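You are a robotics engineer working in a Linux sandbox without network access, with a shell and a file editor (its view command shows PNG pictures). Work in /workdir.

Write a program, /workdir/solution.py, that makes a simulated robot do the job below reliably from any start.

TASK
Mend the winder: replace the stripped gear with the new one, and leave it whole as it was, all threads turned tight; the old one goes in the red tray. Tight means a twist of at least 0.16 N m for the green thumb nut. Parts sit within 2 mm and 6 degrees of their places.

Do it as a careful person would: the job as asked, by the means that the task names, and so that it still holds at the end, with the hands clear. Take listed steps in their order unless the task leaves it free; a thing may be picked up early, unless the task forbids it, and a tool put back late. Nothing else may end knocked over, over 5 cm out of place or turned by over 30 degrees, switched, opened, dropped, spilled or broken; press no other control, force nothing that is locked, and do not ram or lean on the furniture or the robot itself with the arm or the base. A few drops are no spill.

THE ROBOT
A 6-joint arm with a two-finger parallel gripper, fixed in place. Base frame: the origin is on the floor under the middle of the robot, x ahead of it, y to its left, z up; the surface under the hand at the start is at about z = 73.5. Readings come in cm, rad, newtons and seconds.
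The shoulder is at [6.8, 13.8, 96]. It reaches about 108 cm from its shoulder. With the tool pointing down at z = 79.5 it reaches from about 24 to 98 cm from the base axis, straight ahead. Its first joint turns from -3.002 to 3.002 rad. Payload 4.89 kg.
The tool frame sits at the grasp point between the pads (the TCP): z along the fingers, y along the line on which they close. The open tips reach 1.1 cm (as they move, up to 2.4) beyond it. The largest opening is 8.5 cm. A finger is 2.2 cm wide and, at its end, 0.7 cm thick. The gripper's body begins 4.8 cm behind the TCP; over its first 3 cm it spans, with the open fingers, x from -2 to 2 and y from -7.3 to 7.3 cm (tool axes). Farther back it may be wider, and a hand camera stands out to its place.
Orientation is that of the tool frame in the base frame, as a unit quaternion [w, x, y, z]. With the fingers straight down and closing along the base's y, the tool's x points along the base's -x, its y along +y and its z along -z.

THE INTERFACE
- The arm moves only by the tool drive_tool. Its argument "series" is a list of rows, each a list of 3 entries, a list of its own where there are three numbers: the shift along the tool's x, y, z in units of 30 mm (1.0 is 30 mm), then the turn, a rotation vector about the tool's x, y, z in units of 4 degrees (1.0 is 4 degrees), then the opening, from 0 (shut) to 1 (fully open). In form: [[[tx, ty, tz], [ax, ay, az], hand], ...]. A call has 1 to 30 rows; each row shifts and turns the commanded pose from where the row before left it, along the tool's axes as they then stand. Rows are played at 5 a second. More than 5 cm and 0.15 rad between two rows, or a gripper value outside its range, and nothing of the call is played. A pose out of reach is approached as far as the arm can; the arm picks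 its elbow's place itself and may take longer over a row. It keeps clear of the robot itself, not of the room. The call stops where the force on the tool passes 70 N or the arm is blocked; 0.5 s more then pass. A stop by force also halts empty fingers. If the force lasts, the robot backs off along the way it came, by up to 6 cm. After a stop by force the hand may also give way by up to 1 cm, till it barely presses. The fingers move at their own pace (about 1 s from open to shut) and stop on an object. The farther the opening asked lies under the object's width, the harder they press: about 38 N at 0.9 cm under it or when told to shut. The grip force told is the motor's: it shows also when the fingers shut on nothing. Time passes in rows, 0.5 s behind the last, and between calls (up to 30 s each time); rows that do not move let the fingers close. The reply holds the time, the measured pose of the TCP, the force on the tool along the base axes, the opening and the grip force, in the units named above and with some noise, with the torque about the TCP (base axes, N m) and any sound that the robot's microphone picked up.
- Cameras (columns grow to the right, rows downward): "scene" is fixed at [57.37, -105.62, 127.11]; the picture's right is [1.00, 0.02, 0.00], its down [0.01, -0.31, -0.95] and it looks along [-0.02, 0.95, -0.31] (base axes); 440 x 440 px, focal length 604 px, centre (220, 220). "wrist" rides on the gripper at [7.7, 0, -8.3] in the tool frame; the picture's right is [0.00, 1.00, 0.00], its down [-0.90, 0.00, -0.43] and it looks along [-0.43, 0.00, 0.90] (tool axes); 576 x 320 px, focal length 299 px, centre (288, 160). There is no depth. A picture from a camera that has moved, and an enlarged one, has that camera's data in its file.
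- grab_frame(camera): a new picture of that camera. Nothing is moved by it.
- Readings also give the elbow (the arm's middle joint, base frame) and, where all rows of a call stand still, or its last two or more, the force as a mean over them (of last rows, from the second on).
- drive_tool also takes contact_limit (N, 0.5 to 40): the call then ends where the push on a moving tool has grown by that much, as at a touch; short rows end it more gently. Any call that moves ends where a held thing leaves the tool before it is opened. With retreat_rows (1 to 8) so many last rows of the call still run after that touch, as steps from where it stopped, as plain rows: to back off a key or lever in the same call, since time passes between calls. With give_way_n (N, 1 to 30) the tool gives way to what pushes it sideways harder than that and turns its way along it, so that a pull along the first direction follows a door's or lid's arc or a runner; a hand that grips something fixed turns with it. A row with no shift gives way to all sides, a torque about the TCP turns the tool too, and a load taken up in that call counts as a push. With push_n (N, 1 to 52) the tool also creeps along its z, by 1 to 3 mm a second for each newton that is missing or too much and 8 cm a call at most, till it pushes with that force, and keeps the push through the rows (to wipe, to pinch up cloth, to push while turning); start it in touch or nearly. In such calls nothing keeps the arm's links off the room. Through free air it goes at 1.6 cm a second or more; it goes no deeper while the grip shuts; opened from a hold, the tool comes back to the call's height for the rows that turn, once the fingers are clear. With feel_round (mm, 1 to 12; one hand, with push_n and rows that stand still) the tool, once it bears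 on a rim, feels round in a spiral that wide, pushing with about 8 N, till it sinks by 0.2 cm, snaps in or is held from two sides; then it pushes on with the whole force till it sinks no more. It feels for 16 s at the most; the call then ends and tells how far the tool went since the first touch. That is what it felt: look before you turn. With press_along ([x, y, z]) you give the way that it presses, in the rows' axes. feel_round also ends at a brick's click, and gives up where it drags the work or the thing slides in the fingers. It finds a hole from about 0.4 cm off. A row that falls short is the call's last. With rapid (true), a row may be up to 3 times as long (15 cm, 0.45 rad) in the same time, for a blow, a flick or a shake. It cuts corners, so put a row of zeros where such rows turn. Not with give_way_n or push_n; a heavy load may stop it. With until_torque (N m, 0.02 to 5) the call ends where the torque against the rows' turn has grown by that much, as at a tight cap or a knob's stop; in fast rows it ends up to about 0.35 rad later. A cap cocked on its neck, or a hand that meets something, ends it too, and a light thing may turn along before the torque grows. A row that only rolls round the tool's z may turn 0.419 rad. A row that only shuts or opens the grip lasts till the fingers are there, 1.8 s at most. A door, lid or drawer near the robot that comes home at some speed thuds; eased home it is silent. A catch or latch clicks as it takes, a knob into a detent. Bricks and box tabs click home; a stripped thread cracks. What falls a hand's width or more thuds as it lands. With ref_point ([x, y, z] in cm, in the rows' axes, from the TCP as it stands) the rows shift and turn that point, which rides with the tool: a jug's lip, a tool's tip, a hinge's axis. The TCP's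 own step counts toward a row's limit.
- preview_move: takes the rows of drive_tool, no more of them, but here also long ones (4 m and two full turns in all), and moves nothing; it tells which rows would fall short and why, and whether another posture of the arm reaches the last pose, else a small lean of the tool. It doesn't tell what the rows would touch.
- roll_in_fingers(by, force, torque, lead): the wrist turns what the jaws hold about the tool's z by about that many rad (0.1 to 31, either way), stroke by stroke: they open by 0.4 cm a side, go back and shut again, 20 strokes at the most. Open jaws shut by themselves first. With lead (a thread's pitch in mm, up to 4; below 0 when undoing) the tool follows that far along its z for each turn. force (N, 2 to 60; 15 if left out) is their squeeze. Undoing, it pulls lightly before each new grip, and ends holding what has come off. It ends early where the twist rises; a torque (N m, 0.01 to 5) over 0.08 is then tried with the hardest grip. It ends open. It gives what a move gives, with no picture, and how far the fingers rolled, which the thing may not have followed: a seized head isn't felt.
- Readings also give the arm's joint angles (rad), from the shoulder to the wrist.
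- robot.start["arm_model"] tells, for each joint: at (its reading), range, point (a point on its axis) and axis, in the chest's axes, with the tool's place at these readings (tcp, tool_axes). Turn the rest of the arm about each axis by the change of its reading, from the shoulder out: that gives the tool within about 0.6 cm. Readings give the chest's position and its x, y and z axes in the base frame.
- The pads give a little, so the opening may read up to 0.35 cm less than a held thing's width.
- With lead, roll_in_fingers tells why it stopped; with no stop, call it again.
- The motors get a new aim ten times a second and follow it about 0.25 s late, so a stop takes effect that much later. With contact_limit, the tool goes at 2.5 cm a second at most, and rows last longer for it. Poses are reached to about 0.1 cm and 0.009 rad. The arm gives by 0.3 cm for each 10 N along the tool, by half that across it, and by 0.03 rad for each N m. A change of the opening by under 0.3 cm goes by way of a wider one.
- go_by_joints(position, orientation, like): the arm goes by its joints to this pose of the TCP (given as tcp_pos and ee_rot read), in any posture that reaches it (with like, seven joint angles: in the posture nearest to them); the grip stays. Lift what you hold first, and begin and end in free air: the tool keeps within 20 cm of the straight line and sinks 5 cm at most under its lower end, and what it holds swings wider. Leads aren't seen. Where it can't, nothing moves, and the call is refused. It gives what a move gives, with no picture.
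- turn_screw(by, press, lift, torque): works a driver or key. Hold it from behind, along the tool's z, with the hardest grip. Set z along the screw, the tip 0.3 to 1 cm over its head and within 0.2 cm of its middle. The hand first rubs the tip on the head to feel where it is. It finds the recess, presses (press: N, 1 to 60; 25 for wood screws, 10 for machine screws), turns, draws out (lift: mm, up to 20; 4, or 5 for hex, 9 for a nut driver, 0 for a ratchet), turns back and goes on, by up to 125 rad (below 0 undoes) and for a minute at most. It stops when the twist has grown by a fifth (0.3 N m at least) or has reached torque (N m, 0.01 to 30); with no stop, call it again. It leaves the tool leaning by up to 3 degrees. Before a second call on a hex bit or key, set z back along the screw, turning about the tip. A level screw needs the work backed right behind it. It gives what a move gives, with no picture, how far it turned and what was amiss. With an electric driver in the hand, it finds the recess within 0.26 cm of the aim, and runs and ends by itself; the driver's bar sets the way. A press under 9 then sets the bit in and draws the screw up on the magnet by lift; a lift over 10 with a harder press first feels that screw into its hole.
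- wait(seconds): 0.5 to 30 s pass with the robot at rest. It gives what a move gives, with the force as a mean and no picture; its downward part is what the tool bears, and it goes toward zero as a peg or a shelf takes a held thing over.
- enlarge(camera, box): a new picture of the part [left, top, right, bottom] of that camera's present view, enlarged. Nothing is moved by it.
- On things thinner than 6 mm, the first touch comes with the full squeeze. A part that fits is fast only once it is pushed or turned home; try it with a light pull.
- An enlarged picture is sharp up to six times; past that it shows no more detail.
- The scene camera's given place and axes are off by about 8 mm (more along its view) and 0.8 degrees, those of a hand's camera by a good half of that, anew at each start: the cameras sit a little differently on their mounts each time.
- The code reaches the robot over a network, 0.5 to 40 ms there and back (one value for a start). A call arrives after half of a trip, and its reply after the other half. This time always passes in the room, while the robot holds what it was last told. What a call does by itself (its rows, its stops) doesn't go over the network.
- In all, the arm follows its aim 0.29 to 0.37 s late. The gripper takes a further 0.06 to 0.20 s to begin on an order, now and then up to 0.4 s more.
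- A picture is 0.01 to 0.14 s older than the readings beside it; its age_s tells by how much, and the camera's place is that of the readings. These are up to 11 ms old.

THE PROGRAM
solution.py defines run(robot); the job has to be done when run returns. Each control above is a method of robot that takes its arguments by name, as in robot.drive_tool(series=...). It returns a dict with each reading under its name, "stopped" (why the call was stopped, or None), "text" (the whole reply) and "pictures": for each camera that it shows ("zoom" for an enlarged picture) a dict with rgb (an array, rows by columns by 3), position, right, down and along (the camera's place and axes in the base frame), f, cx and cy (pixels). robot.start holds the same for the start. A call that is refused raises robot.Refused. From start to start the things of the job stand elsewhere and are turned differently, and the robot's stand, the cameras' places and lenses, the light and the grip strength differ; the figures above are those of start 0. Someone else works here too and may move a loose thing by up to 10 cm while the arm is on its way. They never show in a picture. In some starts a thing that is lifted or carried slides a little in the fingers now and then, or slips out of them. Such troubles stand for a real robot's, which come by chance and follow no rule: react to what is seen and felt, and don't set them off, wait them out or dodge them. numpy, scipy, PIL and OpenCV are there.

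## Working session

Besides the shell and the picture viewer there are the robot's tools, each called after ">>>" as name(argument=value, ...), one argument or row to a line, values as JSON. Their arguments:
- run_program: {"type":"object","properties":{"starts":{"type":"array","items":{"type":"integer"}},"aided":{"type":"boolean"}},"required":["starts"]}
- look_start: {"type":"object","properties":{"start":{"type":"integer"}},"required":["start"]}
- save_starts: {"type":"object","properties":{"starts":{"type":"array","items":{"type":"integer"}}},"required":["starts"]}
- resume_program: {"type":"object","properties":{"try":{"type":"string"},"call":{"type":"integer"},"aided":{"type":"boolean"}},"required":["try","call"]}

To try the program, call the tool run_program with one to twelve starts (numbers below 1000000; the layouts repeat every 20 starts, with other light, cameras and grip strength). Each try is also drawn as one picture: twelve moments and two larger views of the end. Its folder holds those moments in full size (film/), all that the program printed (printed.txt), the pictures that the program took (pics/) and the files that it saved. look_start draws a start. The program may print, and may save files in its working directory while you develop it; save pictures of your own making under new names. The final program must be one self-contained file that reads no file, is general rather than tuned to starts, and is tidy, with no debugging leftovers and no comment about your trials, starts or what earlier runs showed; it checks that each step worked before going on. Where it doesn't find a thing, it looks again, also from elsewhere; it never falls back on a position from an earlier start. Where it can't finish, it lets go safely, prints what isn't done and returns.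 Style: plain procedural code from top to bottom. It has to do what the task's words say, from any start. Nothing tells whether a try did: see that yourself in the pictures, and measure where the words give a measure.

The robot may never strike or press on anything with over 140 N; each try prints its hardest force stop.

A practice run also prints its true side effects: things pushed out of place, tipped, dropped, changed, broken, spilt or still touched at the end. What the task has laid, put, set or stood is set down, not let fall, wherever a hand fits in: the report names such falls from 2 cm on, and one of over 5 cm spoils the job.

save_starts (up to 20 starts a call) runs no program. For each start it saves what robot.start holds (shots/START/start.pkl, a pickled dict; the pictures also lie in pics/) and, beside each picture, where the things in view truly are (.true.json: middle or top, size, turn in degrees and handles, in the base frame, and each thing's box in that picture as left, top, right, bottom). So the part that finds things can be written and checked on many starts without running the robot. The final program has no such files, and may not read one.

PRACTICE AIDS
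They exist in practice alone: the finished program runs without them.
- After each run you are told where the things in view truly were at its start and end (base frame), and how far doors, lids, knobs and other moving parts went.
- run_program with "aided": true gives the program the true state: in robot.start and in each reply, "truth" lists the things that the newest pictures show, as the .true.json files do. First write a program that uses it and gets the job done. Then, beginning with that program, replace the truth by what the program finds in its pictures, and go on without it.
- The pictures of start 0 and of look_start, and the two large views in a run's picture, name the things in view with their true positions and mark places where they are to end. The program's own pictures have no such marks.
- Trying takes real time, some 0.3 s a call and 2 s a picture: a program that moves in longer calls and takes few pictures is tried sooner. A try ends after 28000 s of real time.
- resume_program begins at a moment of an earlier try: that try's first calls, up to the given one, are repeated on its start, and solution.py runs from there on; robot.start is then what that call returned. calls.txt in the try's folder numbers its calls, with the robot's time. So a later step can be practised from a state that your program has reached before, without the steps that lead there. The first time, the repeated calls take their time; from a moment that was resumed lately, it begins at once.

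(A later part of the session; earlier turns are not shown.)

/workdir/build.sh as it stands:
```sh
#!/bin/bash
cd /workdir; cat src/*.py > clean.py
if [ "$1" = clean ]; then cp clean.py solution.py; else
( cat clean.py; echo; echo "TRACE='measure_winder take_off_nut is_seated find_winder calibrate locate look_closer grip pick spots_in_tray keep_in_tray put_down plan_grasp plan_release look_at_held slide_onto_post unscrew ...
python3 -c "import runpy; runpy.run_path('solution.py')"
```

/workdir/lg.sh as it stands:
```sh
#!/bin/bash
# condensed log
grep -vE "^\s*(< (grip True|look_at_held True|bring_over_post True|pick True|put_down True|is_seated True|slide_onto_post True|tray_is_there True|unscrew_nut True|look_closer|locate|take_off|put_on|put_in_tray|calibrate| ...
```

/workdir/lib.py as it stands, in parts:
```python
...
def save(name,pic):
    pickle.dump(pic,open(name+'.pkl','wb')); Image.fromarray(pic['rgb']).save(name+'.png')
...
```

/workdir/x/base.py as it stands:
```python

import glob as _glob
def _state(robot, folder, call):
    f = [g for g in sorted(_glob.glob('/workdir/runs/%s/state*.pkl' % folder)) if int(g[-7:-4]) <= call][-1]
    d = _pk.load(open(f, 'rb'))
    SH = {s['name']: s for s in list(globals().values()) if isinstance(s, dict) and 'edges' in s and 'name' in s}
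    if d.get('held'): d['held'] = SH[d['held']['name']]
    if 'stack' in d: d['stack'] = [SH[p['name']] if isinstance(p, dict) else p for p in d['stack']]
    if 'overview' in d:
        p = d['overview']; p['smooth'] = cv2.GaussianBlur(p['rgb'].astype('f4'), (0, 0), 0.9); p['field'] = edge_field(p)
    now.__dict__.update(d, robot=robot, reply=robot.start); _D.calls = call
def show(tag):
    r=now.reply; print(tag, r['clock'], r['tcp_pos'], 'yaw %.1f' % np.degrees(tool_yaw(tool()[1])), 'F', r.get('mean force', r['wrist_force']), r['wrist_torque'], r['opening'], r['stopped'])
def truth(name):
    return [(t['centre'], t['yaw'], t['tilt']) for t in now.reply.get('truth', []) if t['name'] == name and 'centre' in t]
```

```bash
cd /workdir; for r in 022_start11 023_start2 021_start12; do echo "== $r"; ./lg.sh runs/$r | grep -vE "score 0.[0-2]|red tray|plan_release|> locate|> put_down|^ #.*TOUCH|> slide" | cut -c1-150 | head -48; done; grep -n "force" runs/024_start0/calls.txt | head -3; grep -c . runs/024_start0/log.txt; grep -E "force passed|70 N|blocked" runs/024_start0/log.txt | head
```

```text
== 022_start11
> put_in_tray (stripped gear) t=516.9 call=177
 > pick (stripped gear) t=529.5 call=189
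 < plan_grasp way <[81.32 0.45 77.37] y152.2 t141.5> lean 38 cost 7.42 w 6.4
 < grip False
 < pick False
 fit004 tumbled stripped gear <[81.69 2.96 75.3 ] y-18.1 t68.9> score 0.45 37.9s TRUE [68.3, 10.5, 74.9] foot 72.0 y58.0 t145
 fit006 tumbled stripped gear <[67.73 10.82 75.9 ] y97.6 t145.0> score 0.68 34.3s TRUE [68.3, 10.5, 74.9] foot 72.0 y58.0 t145
 > pick (stripped gear) t=643.6 call=249
 < plan_grasp way <[68.25 9.61 76.91] y137.8 t134.1> lean 46 cost 6.71 w 6.4
 fit008 stripped gear <[67.76 10.76 76.14] y97.8 t145.0> score 0.67 0.4s TRUE [68.3, 10.5, 74.9] foot 72.0 y58.0 t145
 > spots_in_tray (stripped gear) t=676.7 call=263
 < spots_in_tray ()
 !!#267 stripped gear in hand [-0.95 -0.09 1.98] -> [-0.95 -0.06 2.05] yaw 116->70 tilt 145 54
 !!#270 stripped gear MOVED [-0.98 -0.1 1.99] -> [ 50.7 -10.2 74.8] yaw 70->90 tilt 54 0
 < put_down False
 fit009 upright stripped gear <[ 50.67 -10.19 73.45] y-0.2 t0.4> score 0.76 1.4s TRUE [50.7, -10.2, 74.8] foot 73.5 y90.0 t0
 > pick (stripped gear) t=729.4 call=299
 < plan_grasp way <[ 50.67 -10.19 77. ] y-165.2 t180.0> lean 0 cost 0.00 w 2.46
 !!#304 stripped gear MOVED [ 50.7 -10.2 74.8] -> [ 55.9 -10.9 74.8] yaw 90->90 tilt 0 0
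 < grip False
 < pick False
 fit014 upright stripped gear <[ 55.96 -10.88 73.38] y-0.2 t0.2> score 0.77 1.3s TRUE [55.9, -10.9, 74.8] foot 73.5 y90.0 t0
 > pick (stripped gear) t=814.0 call=343
 < plan_grasp way <[ 55.96 -10.88 77. ] y-165.2 t180.0> lean 0 cost 0.00 w 2.46
 fit016 stripped gear <[ 55.92 -10.82 73.59] y-0.1 t0.0> score 0.70 0.4s TRUE [55.9, -10.9, 74.8] foot 73.5 y90.0 t0
 fit017 stripped gear <[ 55.95 -10.74 86.22] y-0.1 t0.1> score 0.63 0.9s TRUE [55.9, -10.8, 87.5] foot 86.2 y90.0 t0
 > spots_in_tray (stripped gear) t=844.6 call=358
 < spots_in_tray ([58.5 14.68 73.99])
 fit019 stripped gear <[58.5 14.74 73.99] y15.2 t0.2> score 0.82 0.3s TRUE [58.5, 14.8, 75.2] foot 73.9 y105.0 t0
== 023_start2
> put_in_tray (stripped gear) t=573.9 call=216
 > pick (stripped gear) t=587.0 call=228
 < plan_grasp way <[72.35 9.7 76.93] y-119.1 t140.9> lean 39 cost 4.15 w 6.4
 < grip False
 < pick False
 fit005 upright stripped gear <[73.23 20.27 73.78] y36.9 t0.1> score 0.79 1.9s TRUE [73.2, 20.3, 75.2] foot 73.9 y-53.0 t0
 < plan_grasp way <[73.23 20.27 77.19] y-158.1 t180.0> lean 0 cost 0.00 w 2.46
 > pick (stripped gear) t=669.8 call=270
 < plan_grasp way <[73.23 20.27 77.19] y-158.1 t180.0> lean 0 cost 0.00 w 2.46
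 !!#275 stripped gear MOVED [73.2 20.3 75.2] -> [71.9 24.4 75.2] yaw -53->-54 tilt 0 0
 < grip False
 < pick False
 fit009 tumbled stripped gear <[70.42 16.27 73.77] y22.9 t71.3> score 0.38 33.4s TRUE [71.9, 24.4, 75.2] foot 73.9 y-54.0 t0
 fit010 upright stripped gear <[71.84 24.27 73.85] y35.9 t0.1> score 0.78 1.9s TRUE [71.9, 24.4, 75.2] foot 73.9 y-54.0 t0
 < plan_grasp way <[72.4 24.48 77.26] y-159.1 t180.0> lean 0 cost 0.45 w 2.46
 > pick (stripped gear) t=756.6 call=315
 < plan_grasp way <[72.4 24.48 77.26] y-159.1 t180.0> lean 0 cost 0.45 w 2.46
 fit012 stripped gear <[71.85 24.32 73.85] y35.9 t0.0> score 0.72 0.4s TRUE [71.9, 24.4, 75.2] foot 73.9 y-54.0 t0
 > spots_in_tray (stripped gear) t=784.5 call=326
 < spots_in_tray ()
 !!#328 stripped gear in hand [0.55 0.06 2.26] -> [ 0.52 -0.07 1.89] yaw -75->-75 tilt 1 1
 fit013 stripped gear <[65.99 -1.96 73.5 ] y29.9 t0.1> score 0.77 0.4s TRUE [66.0, -1.9, 74.8] foot 73.5 y-60.0 t0
 fit014 upright stripped gear <[66.03 -1.98 73.37] y29.9 t0.2> score 0.76 1.8s TRUE [66.0, -1.9, 74.8] foot 73.5 y-60.0 t0
 > pick (stripped gear) t=833.6 call=360
 < plan_grasp way <[66.03 -1.98 76.91] y-165.1 t180.0> lean 0 cost 0.00 w 2.46
 fit016 stripped gear <[65.97 -1.95 73.5 ] y30.0 t0.0> score 0.64 0.4s TRUE [66.0, -1.9, 74.8] foot 73.5 y-60.0 t0
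 fit017 stripped gear <[66.01 -2.03 86.3 ] y30.1 t0.2> score 0.50 1.1s TRUE [66.1, -2.0, 87.6] foot 86.3 y-60.0 t0
 > spots_in_tray (stripped gear) t=863.8 call=374
 < spots_in_tray ([72.61 21.72 73.9 ])
 fit019 stripped gear <[72.56 21.84 73.9 ] y44.3 t0.4> score 0.78 0.4s TRUE [72.6, 21.9, 75.2] foot 73.9 y-46.0 t0
== 021_start12
> put_on (crank) t=972.4 call=409
 fit004 tumbled crank <[77.94 -2.32 74.97] y-109.8 t90.0> score 0.82 42.1s TRUE [76.5, -1.4, 75.0] foot 72.7 y-110.0 t90
 fit005 tumbled crank <[77.94 -2.31 74.97] y-109.7 t89.9> score 0.81 42.2s TRUE [76.5, -1.4, 75.0] foot 72.7 y-110.0 t90
 fit006 tumbled crank <[77.88 -2.18 76.69] y-109.9 t97.0> score 0.58 58.5s TRUE [76.5, -1.4, 75.0] foot 72.7 y-110.0 t90
 > pick (crank) t=982.8 call=421
 < plan_grasp way <[77.5 -2.37 77. ] y-109.8 t174.1> lean 6 cost 3.00 w 0.8
 fit007 crank <[77.93 -2.41 75.16] y-109.8 t90.0> score 0.85 0.4s TRUE [76.5, -1.4, 75.0] foot 72.7 y-110.0 t90
 !!#440 hand crank in hand [-0.42 1.35 1.99] -> [-0.4 1.32 1.94] yaw 180->-169 tilt 90 45
 !!#443 hand crank MOVED [-0.4 1.25 1.96] -> [ 68.6 -17.7 75.7] yaw -170->131 tilt 45 38
 !!#445 hand crank MOVED [ 68.6 -17.7 75.7] -> [ 67.6 -18.5 75.2] yaw 131->135 tilt 37 0
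 < put_down False
 fit008 upright crank <[ 67.33 -18.19 73.4 ] y135.5 t1.1> score 0.89 3.6s TRUE [67.6, -18.5, 75.2] foot 73.5 y135.0 t0
 > pick (crank) t=1085.1 call=460
 < plan_grasp way <[ 67.33 -18.19 76.08] y135.5 t180.0> lean 0 cost 0.04 w 3.0
 fit009 crank <[ 67.34 -18.2 73.54] y135.4 t0.0> score 0.94 0.4s TRUE [67.6, -18.5, 75.2] foot 73.5 y135.0 t0
 fit010 crank <[ 67.38 -18.25 86.21] y135.3 t1.3> score 0.83 1.1s TRUE [67.6, -18.5, 88.0] foot 86.3 y135.0 t0
 fit011 crank <[67.09 -0.79 86.38] y-45.6 t1.1> score 0.83 1.3s TRUE [66.8, -0.5, 88.2] foot 86.4 y-46.0 t1
 #478 {'cl': 5} [66.96, -0.72, 84.33] F [-0.03, 0.02, -0.25] open 3.0 40.4 []
 fit012 crank <[66.92 -0.78 81.68] y-45.5 t0.5> score 0.73 1.4s TRUE [66.7, -0.5, 83.4] foot 81.6 y-46.0 t1
 !!#480 hand crank MOVED [-0.32 0.01 0.94] -> [66.1 -0.4 78.2] yaw 179->-49 tilt 1 17
 < is_seated False
 fit015 upright crank <[66.64 -0.88 76.65] y-47.2 t5.2> score 0.56 5.2s TRUE [66.1, -0.4, 78.2] foot 74.9 y-49.0 t17
 fit016 upright crank <[66.43 -0.96 77.66] y-45.0 t0.8> score 0.41 4.1s TRUE [66.1, -0.4, 78.2] foot 74.9 y-49.0 t17
 fit019 tumbled crank <[66.8 -1. 76.66] y-49.0 t18.4> score 0.79 44.7s TRUE [66.1, -0.4, 78.2] foot 74.9 y-49.0 t17
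 fit020 tumbled crank <[66.8 -1. 76.66] y-49.0 t18.3> score 0.79 49.6s TRUE [66.1, -0.4, 78.2] foot 74.9 y-49.0 t17
 fit021 tumbled crank <[66.81 -0.99 76.65] y-49.1 t18.5> score 0.79 44.6s TRUE [66.1, -0.4, 78.2] foot 74.9 y-49.0 t17
 fit022 tumbled crank <[66.58 -0.87 77.46] y-47.6 t171.4> score 0.66 45.9s TRUE [66.1, -0.4, 78.2] foot 74.9 y-49.0 t17
 > pick (crank) t=1155.5 call=499
 < plan_grasp way <[62.84 3.19 79.21] y146.8 t176.7> lean 3 cost 0.50 w 1.35
 fit024 crank <[66.83 -1.01 76.66] y-48.8 t18.3> score 0.76 0.4s TRUE [66.1, -0.4, 78.2] foot 74.9 y-49.0 t17
 !!#516 hand crank in hand [-4.63 -1.14 1.28] -> [-4.64 -1.18 1.32] yaw -15->-14 tilt 17 1
 fit025 crank <[ 67.74 -17.6 73.54] y-44.4 t0.3> score 0.90 0.3s TRUE [67.5, -17.4, 75.2] foot 73.5 y-44.0 t0
 fit026 upright crank <[ 67.79 -17.61 73.38] y-44.4 t1.3> score 0.88 4.5s TRUE [67.5, -17.4, 75.2] foot 73.5 y-44.0 t0
 > pick (crank) t=1248.9 call=537
 < plan_grasp way <[ 67.79 -17.61 76.08] y135.6 t180.0> lean 0 cost 0.03 w 3.0
 fit027 crank <[ 67.76 -17.6 73.54] y-44.2 t0.0> score 0.89 0.4s TRUE [67.5, -17.4, 75.2] foot 73.5 y-44.0 t0
 fit028 crank <[ 67.86 -17.66 86.07] y-43.7 t0.8> score 0.86 1.0s TRUE [67.5, -17.4, 87.9] foot 86.2 y-44.0 t0
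 fit029 crank <[66.93 -0.92 86.27] y-45.0 t0.2> score 0.81 1.3s TRUE [66.6, -0.6, 88.1] foot 86.3 y-45.0 t1
 #556 {'cl': 5} [67.12, -0.73, 84.4] F [0.1, -0.08, -0.11] open 3.03 40.8 []
 fit030 crank <[67.15 -0.75 81.66] y-45.5 t0.3> score 0.80 0.8s TRUE [66.8, -0.5, 83.5] foot 81.7 y-45.0 t1
 !!#558 hand crank MOVED [ 0.37 -0.07 0.91] -> [66.7 0.1 78.3] yaw 1->-64 tilt 1 19
 < is_seated False
 fit032 upright crank <[67.31 -0.32 75.61] y-57.0 t2.1> score 0.36 3.2s TRUE [66.7, 0.1, 78.3] foot 74.8 y-64.0 t19
 fit033 upright crank <[67. -0.66 76.86] y-62.2 t2.0> score 0.48 3.4s TRUE [66.7, 0.1, 78.3] foot 74.8 y-64.0 t19
 fit034 upright crank <[66.91 -0.66 77.55] y-62.0 t1.5> score 0.37 3.4s TRUE [66.7, 0.1, 78.3] foot 74.8 y-64.0 t19
 fit037 tumbled crank <[67.09 -0.8 76.7 ] y-64.8 t20.2> score 0.77 32.7s TRUE [66.7, 0.1, 78.3] foot 74.8 y-64.0 t19
 fit038 tumbled crank <[67.1 -0.81 76.69] y-64.8 t19.9> score 0.77 31.9s TRUE [66.7, 0.1, 78.3] foot 74.8 y-64.0 t19
 fit039 tumbled crank <[67.09 -0.8 76.69] y-64.9 t20.2> score 0.77 35.9s TRUE [66.7, 0.1, 78.3] foot 74.8 y-64.0 t19
269
```

```bash
cd /workdir && ./build.sh clean && awk 'length>120{print FILENAME": "FNR": "length}' src/*.py; python3 -m pyflakes solution.py 2>&1 | head; wc solution.py
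```

```text
python3.13: No module named pyflakes
 1311  7569 58407 solution.py
```

>>> run_program(
  starts=[36,37,38,39,40,41,42,43,44,45,46,47],
)

```text
start 36: the program ran to its end; ended at 1079 s after 409 calls; force stops 0; side effects: none; picture: runs/025_start36/film.png
truly, at the start (base frame, cm): new gear middle [89.2, -27.2, 74.8], turned -16.0 degrees; string drum middle [74.1, -7.9, 80.5], turned -45.0 degrees; hand crank middle [73.8, -7.6, 83.6], turned -45.0 degrees; green thumb nut middle [74.1, -7.9, 83.5], turned -45.0 degrees; stripped gear middle [74.1, -7.9, 77.8], turned -45.0 degrees; red tray top [65.6, 14.7, 73.9], turned -45.0 degrees
truly, at the end (base frame, cm): new gear middle [74.1, -7.9, 77.8], turned -45.0 degrees; string drum middle [74.1, -7.9, 80.5], turned -45.0 degrees; hand crank middle [73.8, -7.6, 83.6], turned -45.0 degrees; green thumb nut middle [74.1, -7.9, 83.5], turned -35.0 degrees; stripped gear middle [65.7, 14.5, 75.2], turned -30.0 degrees; red tray top [65.6, 14.7, 73.9], turned -45.0 degrees; red tray middle [65.6, 14.7, 74.9], turned -45.0 degrees; winder leaflet middle [97.8, -3.4, 86.8], turned -44.0 degrees
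The winder is mended and the stripped gear lies in the red tray.

start 37: the program ran to its end; ended at 959 s after 350 calls; force stops 0; side effects: none; picture: runs/025_start37/film.png
truly, at the start (base frame, cm): new gear middle [85.5, -16.5, 74.8], turned -8.0 degrees; string drum middle [63.5, 9.8, 80.5], turned -45.0 degrees; hand crank middle [63.2, 10.0, 83.6], turned -45.0 degrees; green thumb nut middle [63.5, 9.8, 83.5], turned -45.0 degrees; stripped gear middle [63.5, 9.8, 77.8], turned -45.0 degrees; red tray top [55.0, 32.4, 73.9], turned -45.0 degrees; red tray middle [55.0, 32.4, 74.9], turned -45.0 degrees; winder leaflet middle [88.7, 23.2, 86.8], turned -42.0 degrees
truly, at the end (base frame, cm): new gear middle [63.5, 9.7, 77.8], turned -46.0 degrees; string drum middle [63.5, 9.8, 80.5], turned -45.0 degrees; hand crank middle [63.1, 10.1, 83.6], turned -45.0 degrees; green thumb nut middle [63.5, 9.8, 83.5], turned -46.0 degrees; stripped gear middle [55.0, 32.3, 75.2], turned -45.0 degrees; red tray top [55.0, 32.4, 73.9], turned -45.0 degrees; red tray middle [55.0, 32.4, 74.9], turned -45.0 degrees; winder leaflet middle [88.7, 23.2, 86.8], turned -42.0 degrees
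The winder is mended and the stripped gear lies in the red tray.

start 38: the program ran to its end; ended at 980 s after 363 calls; force stops 0; side effects: none; picture: runs/025_start38/film.png
truly, at the start (base frame, cm): new gear middle [78.2, -4.0, 74.8], turned -73.0 degrees; string drum middle [60.0, -0.8, 80.5], turned -45.0 degrees; hand crank middle [59.7, -0.6, 83.6], turned -45.0 degrees; green thumb nut middle [60.0, -0.8, 83.5], turned -45.0 degrees; stripped gear middle [60.0, -0.8, 77.8], turned -45.0 degrees; red tray top [51.5, 21.8, 73.9], turned -45.0 degrees; red tray middle [51.5, 21.8, 74.9], turned -45.0 degrees
truly, at the end (base frame, cm): new gear middle [59.9, -0.8, 77.8], turned -46.0 degrees; string drum middle [59.9, -0.8, 80.5], turned -46.0 degrees; hand crank middle [59.6, -0.5, 83.6], turned -45.0 degrees; green thumb nut middle [60.0, -0.8, 83.5], turned -23.0 degrees; stripped gear middle [51.5, 21.8, 75.2], turned -30.0 degrees; red tray top [51.5, 21.8, 73.9], turned -45.0 degrees; red tray middle [51.5, 21.8, 74.9], turned -45.0 degrees; winder leaflet middle [77.4, 22.2, 86.8], turned -46.0 degrees
The winder is mended and the stripped gear lies in the red tray.

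start 39: the program ran to its end; ended at 966 s after 370 calls; force stops 0; side effects: none; picture: runs/025_start39/film.png
truly, at the start (base frame, cm): new gear middle [89.6, -31.5, 74.8], turned 1.0 degrees; string drum middle [67.0, -0.8, 80.5], turned -45.0 degrees; hand crank middle [66.8, -0.6, 83.6], turned -45.0 degrees; green thumb nut middle [67.0, -0.8, 83.5], turned -45.0 degrees; stripped gear middle [67.0, -0.8, 77.8], turned -45.0 degrees; red tray top [58.5, 21.8, 73.9], turned -45.0 degrees; red tray middle [58.5, 21.8, 74.9], turned -45.0 degrees
truly, at the end (base frame, cm): new gear middle [67.0, -0.9, 77.8], turned 45.0 degrees; string drum middle [67.0, -0.8, 80.5], turned -45.0 degrees; hand crank middle [66.7, -0.5, 83.6], turned -45.0 degrees; green thumb nut middle [67.0, -0.8, 83.5], turned -63.0 degrees; stripped gear middle [58.5, 21.8, 75.2], turned -45.0 degrees; red tray top [58.5, 21.8, 73.9], turned -45.0 degrees; red tray middle [58.5, 21.8, 74.9], turned -45.0 degrees; winder leaflet middle [91.0, 4.8, 86.8], turned -38.0 degrees
The winder is mended and the stripped gear lies in the red tray.

start 40: the program ran to its end; ended at 949 s after 361 calls; force stops 0; side effects: none; picture: runs/025_start40/film.png
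truly, at the start (base frame, cm): new gear middle [73.4, -8.7, 74.8], turned -101.0 degrees; string drum middle [56.4, 2.7, 80.5], turned -45.0 degrees; hand crank middle [56.1, 3.0, 83.6], turned -45.0 degrees; green thumb nut middle [56.4, 2.7, 83.5], turned -45.0 degrees; stripped gear middle [56.4, 2.7, 77.8], turned -45.0 degrees; red tray top [47.9, 25.3, 73.9], turned -45.0 degrees; winder leaflet middle [73.6, 26.3, 86.8], turned -49.0 degrees; red tray middle [47.9, 25.3, 74.9], turned -45.0 degrees
truly, at the end (base frame, cm): new gear middle [56.4, 2.7, 77.8], turned -135.0 degrees; string drum middle [56.4, 2.7, 80.5], turned -45.0 degrees; hand crank middle [56.2, 3.0, 83.6], turned -45.0 degrees; green thumb nut middle [56.4, 2.7, 83.5], turned -50.0 degrees; stripped gear middle [48.0, 25.3, 75.2], turned -45.0 degrees; red tray top [47.9, 25.3, 73.9], turned -45.0 degrees; red tray middle [47.9, 25.3, 74.9], turned -45.0 degrees; winder leaflet middle [73.6, 26.3, 86.8], turned -49.0 degrees
The winder is mended and the stripped gear lies in the red tray.

start 41: the program ran to its end; ended at 984 s after 371 calls; force stops 0; side effects: none; picture: runs/025_start41/film.png
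truly, at the start (base frame, cm): new gear middle [84.7, -22.8, 74.8], turned -139.0 degrees; string drum middle [70.6, -11.5, 80.5], turned -45.0 degrees; hand crank middle [70.3, -11.2, 83.6], turned -45.0 degrees; green thumb nut middle [70.6, -11.5, 83.5], turned -45.0 degrees; stripped gear middle [70.6, -11.5, 77.8], turned -45.0 degrees; red tray top [62.1, 11.2, 73.9], turned -45.0 degrees; red tray middle [62.1, 11.2, 74.9], turned -45.0 degrees; winder leaflet middle [90.4, -2.5, 86.8], turned -46.0 degrees
truly, at the end (base frame, cm): new gear middle [70.6, -11.5, 77.8], turned -135.0 degrees; string drum middle [70.6, -11.5, 80.5], turned -46.0 degrees; hand crank middle [70.3, -11.3, 83.6], turned -45.0 degrees; green thumb nut middle [70.6, -11.5, 83.5], turned -37.0 degrees; stripped gear middle [62.0, 11.2, 75.2], turned -30.0 degrees; red tray top [62.1, 11.2, 73.9], turned -45.0 degrees; red tray middle [62.1, 11.2, 74.9], turned -45.0 degrees; winder leaflet middle [90.4, -2.5, 86.8], turned -46.0 degrees
The winder is mended and the stripped gear lies in the red tray.

start 42: the program ran to its end; ended at 1144 s after 468 calls; force stops 0; side effects: none; picture: runs/025_start42/film.png
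truly, at the start (base frame, cm): new gear middle [100.6, -29.9, 74.8], turned 46.0 degrees; string drum middle [81.2, -0.8, 80.5], turned -45.0 degrees; hand crank middle [80.9, -0.6, 83.6], turned -45.0 degrees; green thumb nut middle [81.2, -0.8, 83.5], turned -45.0 degrees; stripped gear middle [81.2, -0.8, 77.8], turned -45.0 degrees; red tray top [72.7, 21.8, 73.9], turned -45.0 degrees; red tray middle [72.7, 21.8, 74.9], turned -45.0 degrees
truly, at the end (base frame, cm): new gear middle [81.2, -0.9, 77.8], turned 44.0 degrees; string drum middle [81.1, -0.8, 80.5], turned -46.0 degrees; hand crank middle [80.9, -0.5, 83.6], turned -46.0 degrees; green thumb nut middle [81.2, -0.8, 83.5], turned -21.0 degrees; stripped gear middle [72.7, 21.7, 75.2], turned -30.0 degrees; red tray top [72.7, 21.8, 73.9], turned -45.0 degrees; red tray middle [72.7, 21.8, 74.9], turned -45.0 degrees; winder leaflet middle [100.9, 22.3, 86.8], turned -48.0 degrees
The winder is mended and the stripped gear lies in the red tray.

start 43: the program ran to its end; ended at 1050 s after 397 calls; force stops 0; side effects: none; picture: runs/025_start43/film.png
truly, at the start (base frame, cm): new gear middle [85.4, -18.8, 74.8], turned 178.0 degrees; string drum middle [63.5, -4.4, 80.5], turned -45.0 degrees; hand crank middle [63.2, -4.1, 83.6], turned -45.0 degrees; green thumb nut middle [63.5, -4.4, 83.5], turned -45.0 degrees; stripped gear middle [63.5, -4.4, 77.8], turned -45.0 degrees; red tray top [55.0, 18.2, 73.9], turned -45.0 degrees; red tray middle [55.0, 18.2, 74.9], turned -45.0 degrees
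truly, at the end (base frame, cm): new gear middle [63.5, -4.4, 77.8], turned 134.0 degrees; string drum middle [63.4, -4.4, 80.5], turned -45.0 degrees; hand crank middle [63.1, -4.2, 83.6], turned -45.0 degrees; green thumb nut middle [63.5, -4.4, 83.5], turned -32.0 degrees; stripped gear middle [55.1, 18.1, 75.2], turned -30.0 degrees; red tray top [55.0, 18.2, 73.9], turned -45.0 degrees; red tray middle [55.0, 18.2, 74.9], turned -45.0 degrees; winder leaflet middle [81.8, 18.7, 86.8], turned -50.0 degrees
The winder is mended and the stripped gear lies in the red tray.

start 44: the program ran to its end; ended at 975 s after 372 calls; force stops 0; side effects: none; picture: runs/025_start44/film.png
truly, at the start (base frame, cm): new gear middle [83.5, 1.4, 74.8], turned -48.0 degrees; string drum middle [56.4, 2.7, 80.5], turned -45.0 degrees; hand crank middle [56.1, 3.0, 83.6], turned -45.0 degrees; green thumb nut middle [56.4, 2.7, 83.5], turned -45.0 degrees; stripped gear middle [56.4, 2.7, 77.8], turned -45.0 degrees; red tray top [47.9, 25.3, 73.9], turned -45.0 degrees; red tray middle [47.9, 25.3, 74.9], turned -45.0 degrees; winder leaflet middle [72.6, 28.4, 86.8], turned -46.0 degrees
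truly, at the end (base frame, cm): new gear middle [56.4, 2.7, 77.8], turned -46.0 degrees; string drum middle [56.4, 2.7, 80.5], turned -46.0 degrees; hand crank middle [56.2, 2.9, 83.6], turned -46.0 degrees; green thumb nut middle [56.4, 2.7, 83.5], turned -52.0 degrees; stripped gear middle [47.7, 25.2, 75.2], turned -45.0 degrees; red tray top [47.9, 25.3, 73.9], turned -45.0 degrees; red tray middle [47.9, 25.3, 74.9], turned -45.0 degrees; winder leaflet middle [72.6, 28.4, 86.8], turned -46.0 degrees
The winder is mended and the stripped gear lies in the red tray.

start 45: the program ran to its end; ended at 934 s after 361 calls; force stops 0; side effects: none; picture: runs/025_start45/film.png
truly, at the start (base frame, cm): new gear middle [74.2, -27.6, 74.8], turned -92.0 degrees; string drum middle [63.5, -4.4, 80.5], turned -45.0 degrees; hand crank middle [63.2, -4.1, 83.6], turned -45.0 degrees; green thumb nut middle [63.5, -4.4, 83.5], turned -45.0 degrees; stripped gear middle [63.5, -4.4, 77.8], turned -45.0 degrees; red tray top [55.0, 18.2, 73.9], turned -45.0 degrees; winder leaflet middle [84.6, 2.8, 86.8], turned -35.0 degrees; red tray middle [55.0, 18.2, 74.9], turned -45.0 degrees
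truly, at the end (base frame, cm): new gear middle [63.5, -4.4, 77.8], turned -45.0 degrees; string drum middle [63.4, -4.4, 80.5], turned -45.0 degrees; hand crank middle [63.1, -4.1, 83.6], turned -45.0 degrees; green thumb nut middle [63.5, -4.4, 83.5], turned -25.0 degrees; stripped gear middle [55.1, 18.1, 75.2], turned -30.0 degrees; red tray top [55.0, 18.2, 73.9], turned -45.0 degrees; red tray middle [55.0, 18.2, 74.9], turned -45.0 degrees; winder leaflet middle [84.6, 2.8, 86.8], turned -35.0 degrees
The winder is mended and the stripped gear lies in the red tray.

start 46: the program ran to its end; ended at 924 s after 354 calls; force stops 0; side effects: none; picture: runs/025_start46/film.png
truly, at the start (base frame, cm): new gear middle [65.8, -6.1, 74.8], turned -28.0 degrees; string drum middle [67.0, 6.2, 80.5], turned -45.0 degrees; hand crank middle [66.8, 6.5, 83.6], turned -45.0 degrees; green thumb nut middle [67.0, 6.2, 83.5], turned -45.0 degrees; stripped gear middle [67.0, 6.2, 77.8], turned -45.0 degrees; red tray top [58.5, 28.8, 73.9], turned -45.0 degrees
truly, at the end (base frame, cm): new gear middle [67.1, 6.2, 77.8], turned -45.0 degrees; string drum middle [67.0, 6.2, 80.5], turned -45.0 degrees; hand crank middle [66.8, 6.5, 83.6], turned -46.0 degrees; green thumb nut middle [67.0, 6.2, 83.5], turned -48.0 degrees; stripped gear middle [58.6, 28.6, 75.2], turned -45.0 degrees; red tray top [58.5, 28.9, 73.9], turned -45.0 degrees; red tray middle [58.5, 28.9, 74.9], turned -45.0 degrees; winder leaflet middle [89.2, 15.8, 86.8], turned -53.0 degrees
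The winder is mended and the stripped gear lies in the red tray.

start 47: the program ran to its end; ended at 952 s after 344 calls; force stops 0; side effects: none; picture: runs/025_start47/film.png
truly, at the start (base frame, cm): new gear middle [78.5, -15.0, 74.8], turned -9.0 degrees; string drum middle [67.0, -0.8, 80.5], turned -45.0 degrees; hand crank middle [66.8, -0.6, 83.6], turned -45.0 degrees; green thumb nut middle [67.0, -0.8, 83.5], turned -45.0 degrees; stripped gear middle [67.0, -0.8, 77.8], turned -45.0 degrees; red tray top [58.5, 21.8, 73.9], turned -45.0 degrees; red tray middle [58.5, 21.8, 74.9], turned -45.0 degrees; winder leaflet middle [90.9, 18.5, 86.8], turned -42.0 degrees
truly, at the end (base frame, cm): new gear middle [67.0, -0.9, 77.8], turned -46.0 degrees; string drum middle [67.0, -0.8, 80.5], turned -46.0 degrees; hand crank middle [66.8, -0.5, 83.6], turned -45.0 degrees; green thumb nut middle [67.0, -0.8, 83.5], turned -22.0 degrees; stripped gear middle [58.6, 21.7, 75.2], turned -30.0 degrees; red tray top [58.5, 21.8, 73.9], turned -45.0 degrees; red tray middle [58.5, 21.8, 74.9], turned -45.0 degrees; winder leaflet middle [90.9, 18.5, 86.8], turned -42.0 degrees
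The winder is mended and the stripped gear lies in the red tray.
```

```bash
cd /workdir && cp solution.py clean_v4.py; ls runs/025_start42 runs/025_start42/film; ls runs/025_start42/pics | tail -5; python3 - <<'E'
from PIL import Image
import glob
ims=[]
for s in range(36,48):
    im=Image.open(f'runs/025_start{s}/film.png');w,h=im.size
    ims.append(im.crop((120,h-400,520,h)).resize((320,320)))
S=Image.new('RGB',(1280,960))
for k,im in enumerate(ims): S.paste(im,(k%4*320,k//4*320))
S.save('v/a.png')
E
```

```text
runs/025_start42:
calls.txt
film
film.png
pics
printed.txt
solution.py

runs/025_start42/film:
00_0s.png
01_27s.png
02_50s.png
03_193s.png
04_293s.png
05_365s.png
06_428s.png
07_542s.png
08_633s.png
09_786s.png
10_933s.png
11_1144s.png
500_zoom.png
503_zoom.json
503_zoom.png
506_zoom.json
506_zoom.png
```

View /workdir/v/a.png

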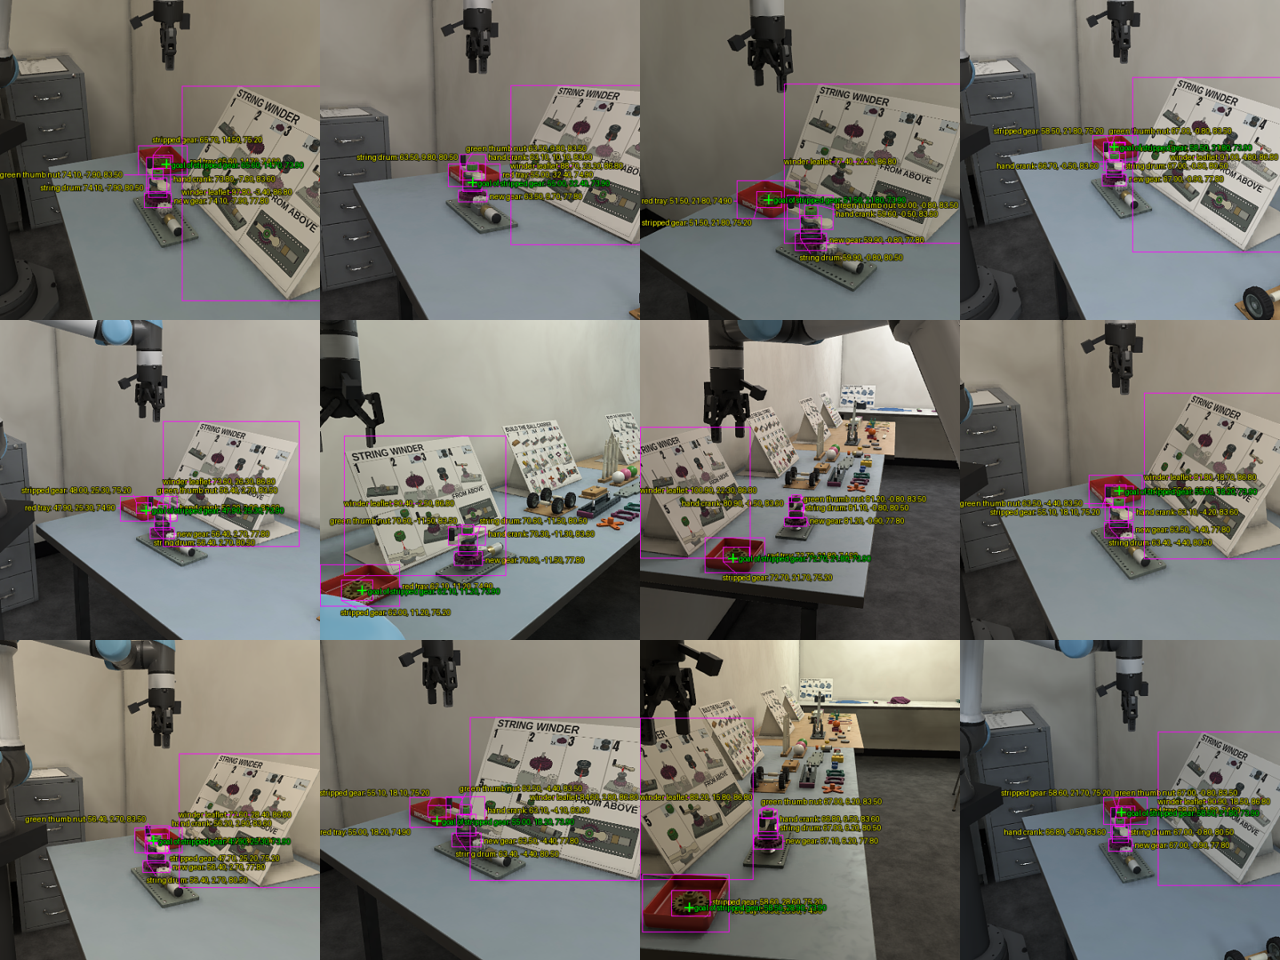

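```bash
cd /workdir && ls && cat build.sh && wc -l src/*.py && diff solution.py clean_v4.py && echo same
```

```text
build.sh
cal0.py
cal1.py
cal2.py
cal3.py
cases.pkl
clean.py
clean_v1.py
clean_v2.py
clean_v3.py
clean_v4.py
debug.py
dev.py
dims.py
g1.npy
ids.txt
lg.sh
lib.py
log.txt
m0.npy
m1.npy
mkcases.py
mos.py
nutfit.py
old_shapes.py
ov.py
pics
rank.txt
res.sh
runs
shots
solution.py
src
src_v1
start0
t_cal.py
t_cal2.py
t_case.py
t_chg.py
t_fing.py
t_gear.py
t_handle.py
t_held.py
t_plan.py
t_rank.py
t_reg.py
t_reg2.py
t_s.py
t_side.py
t_state.py
t_two.py
v
x
#!/bin/bash
cd /workdir; cat src/*.py > clean.py
if [ "$1" = clean ]; then cp clean.py solution.py; else
( cat clean.py; echo; echo "TRACE='measure_winder take_off_nut is_seated find_winder calibrate locate look_closer grip pick spots_in_tray keep_in_tray put_down plan_grasp plan_release look_at_held slide_onto_post unscrew_nut screw_on_nut bring_over_post take_off put_on put_in_tray put_on_nut check_all give_up'.split()"; cat debug.py; [ -n "$1" ] && cat "$1" ) > solution.py; fi
python3 -c "import runpy; runpy.run_path('solution.py')"
   45 src/00_head.py
   74 src/10_geom.py
  166 src/20_shapes.py
  210 src/30_match.py
   87 src/40_arm.py
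   78 src/50_look.py
  109 src/60_winder.py
  144 src/65_find.py
   78 src/70_plan.py
  215 src/80_parts.py
  105 src/90_run.py
 1311 total
same
```

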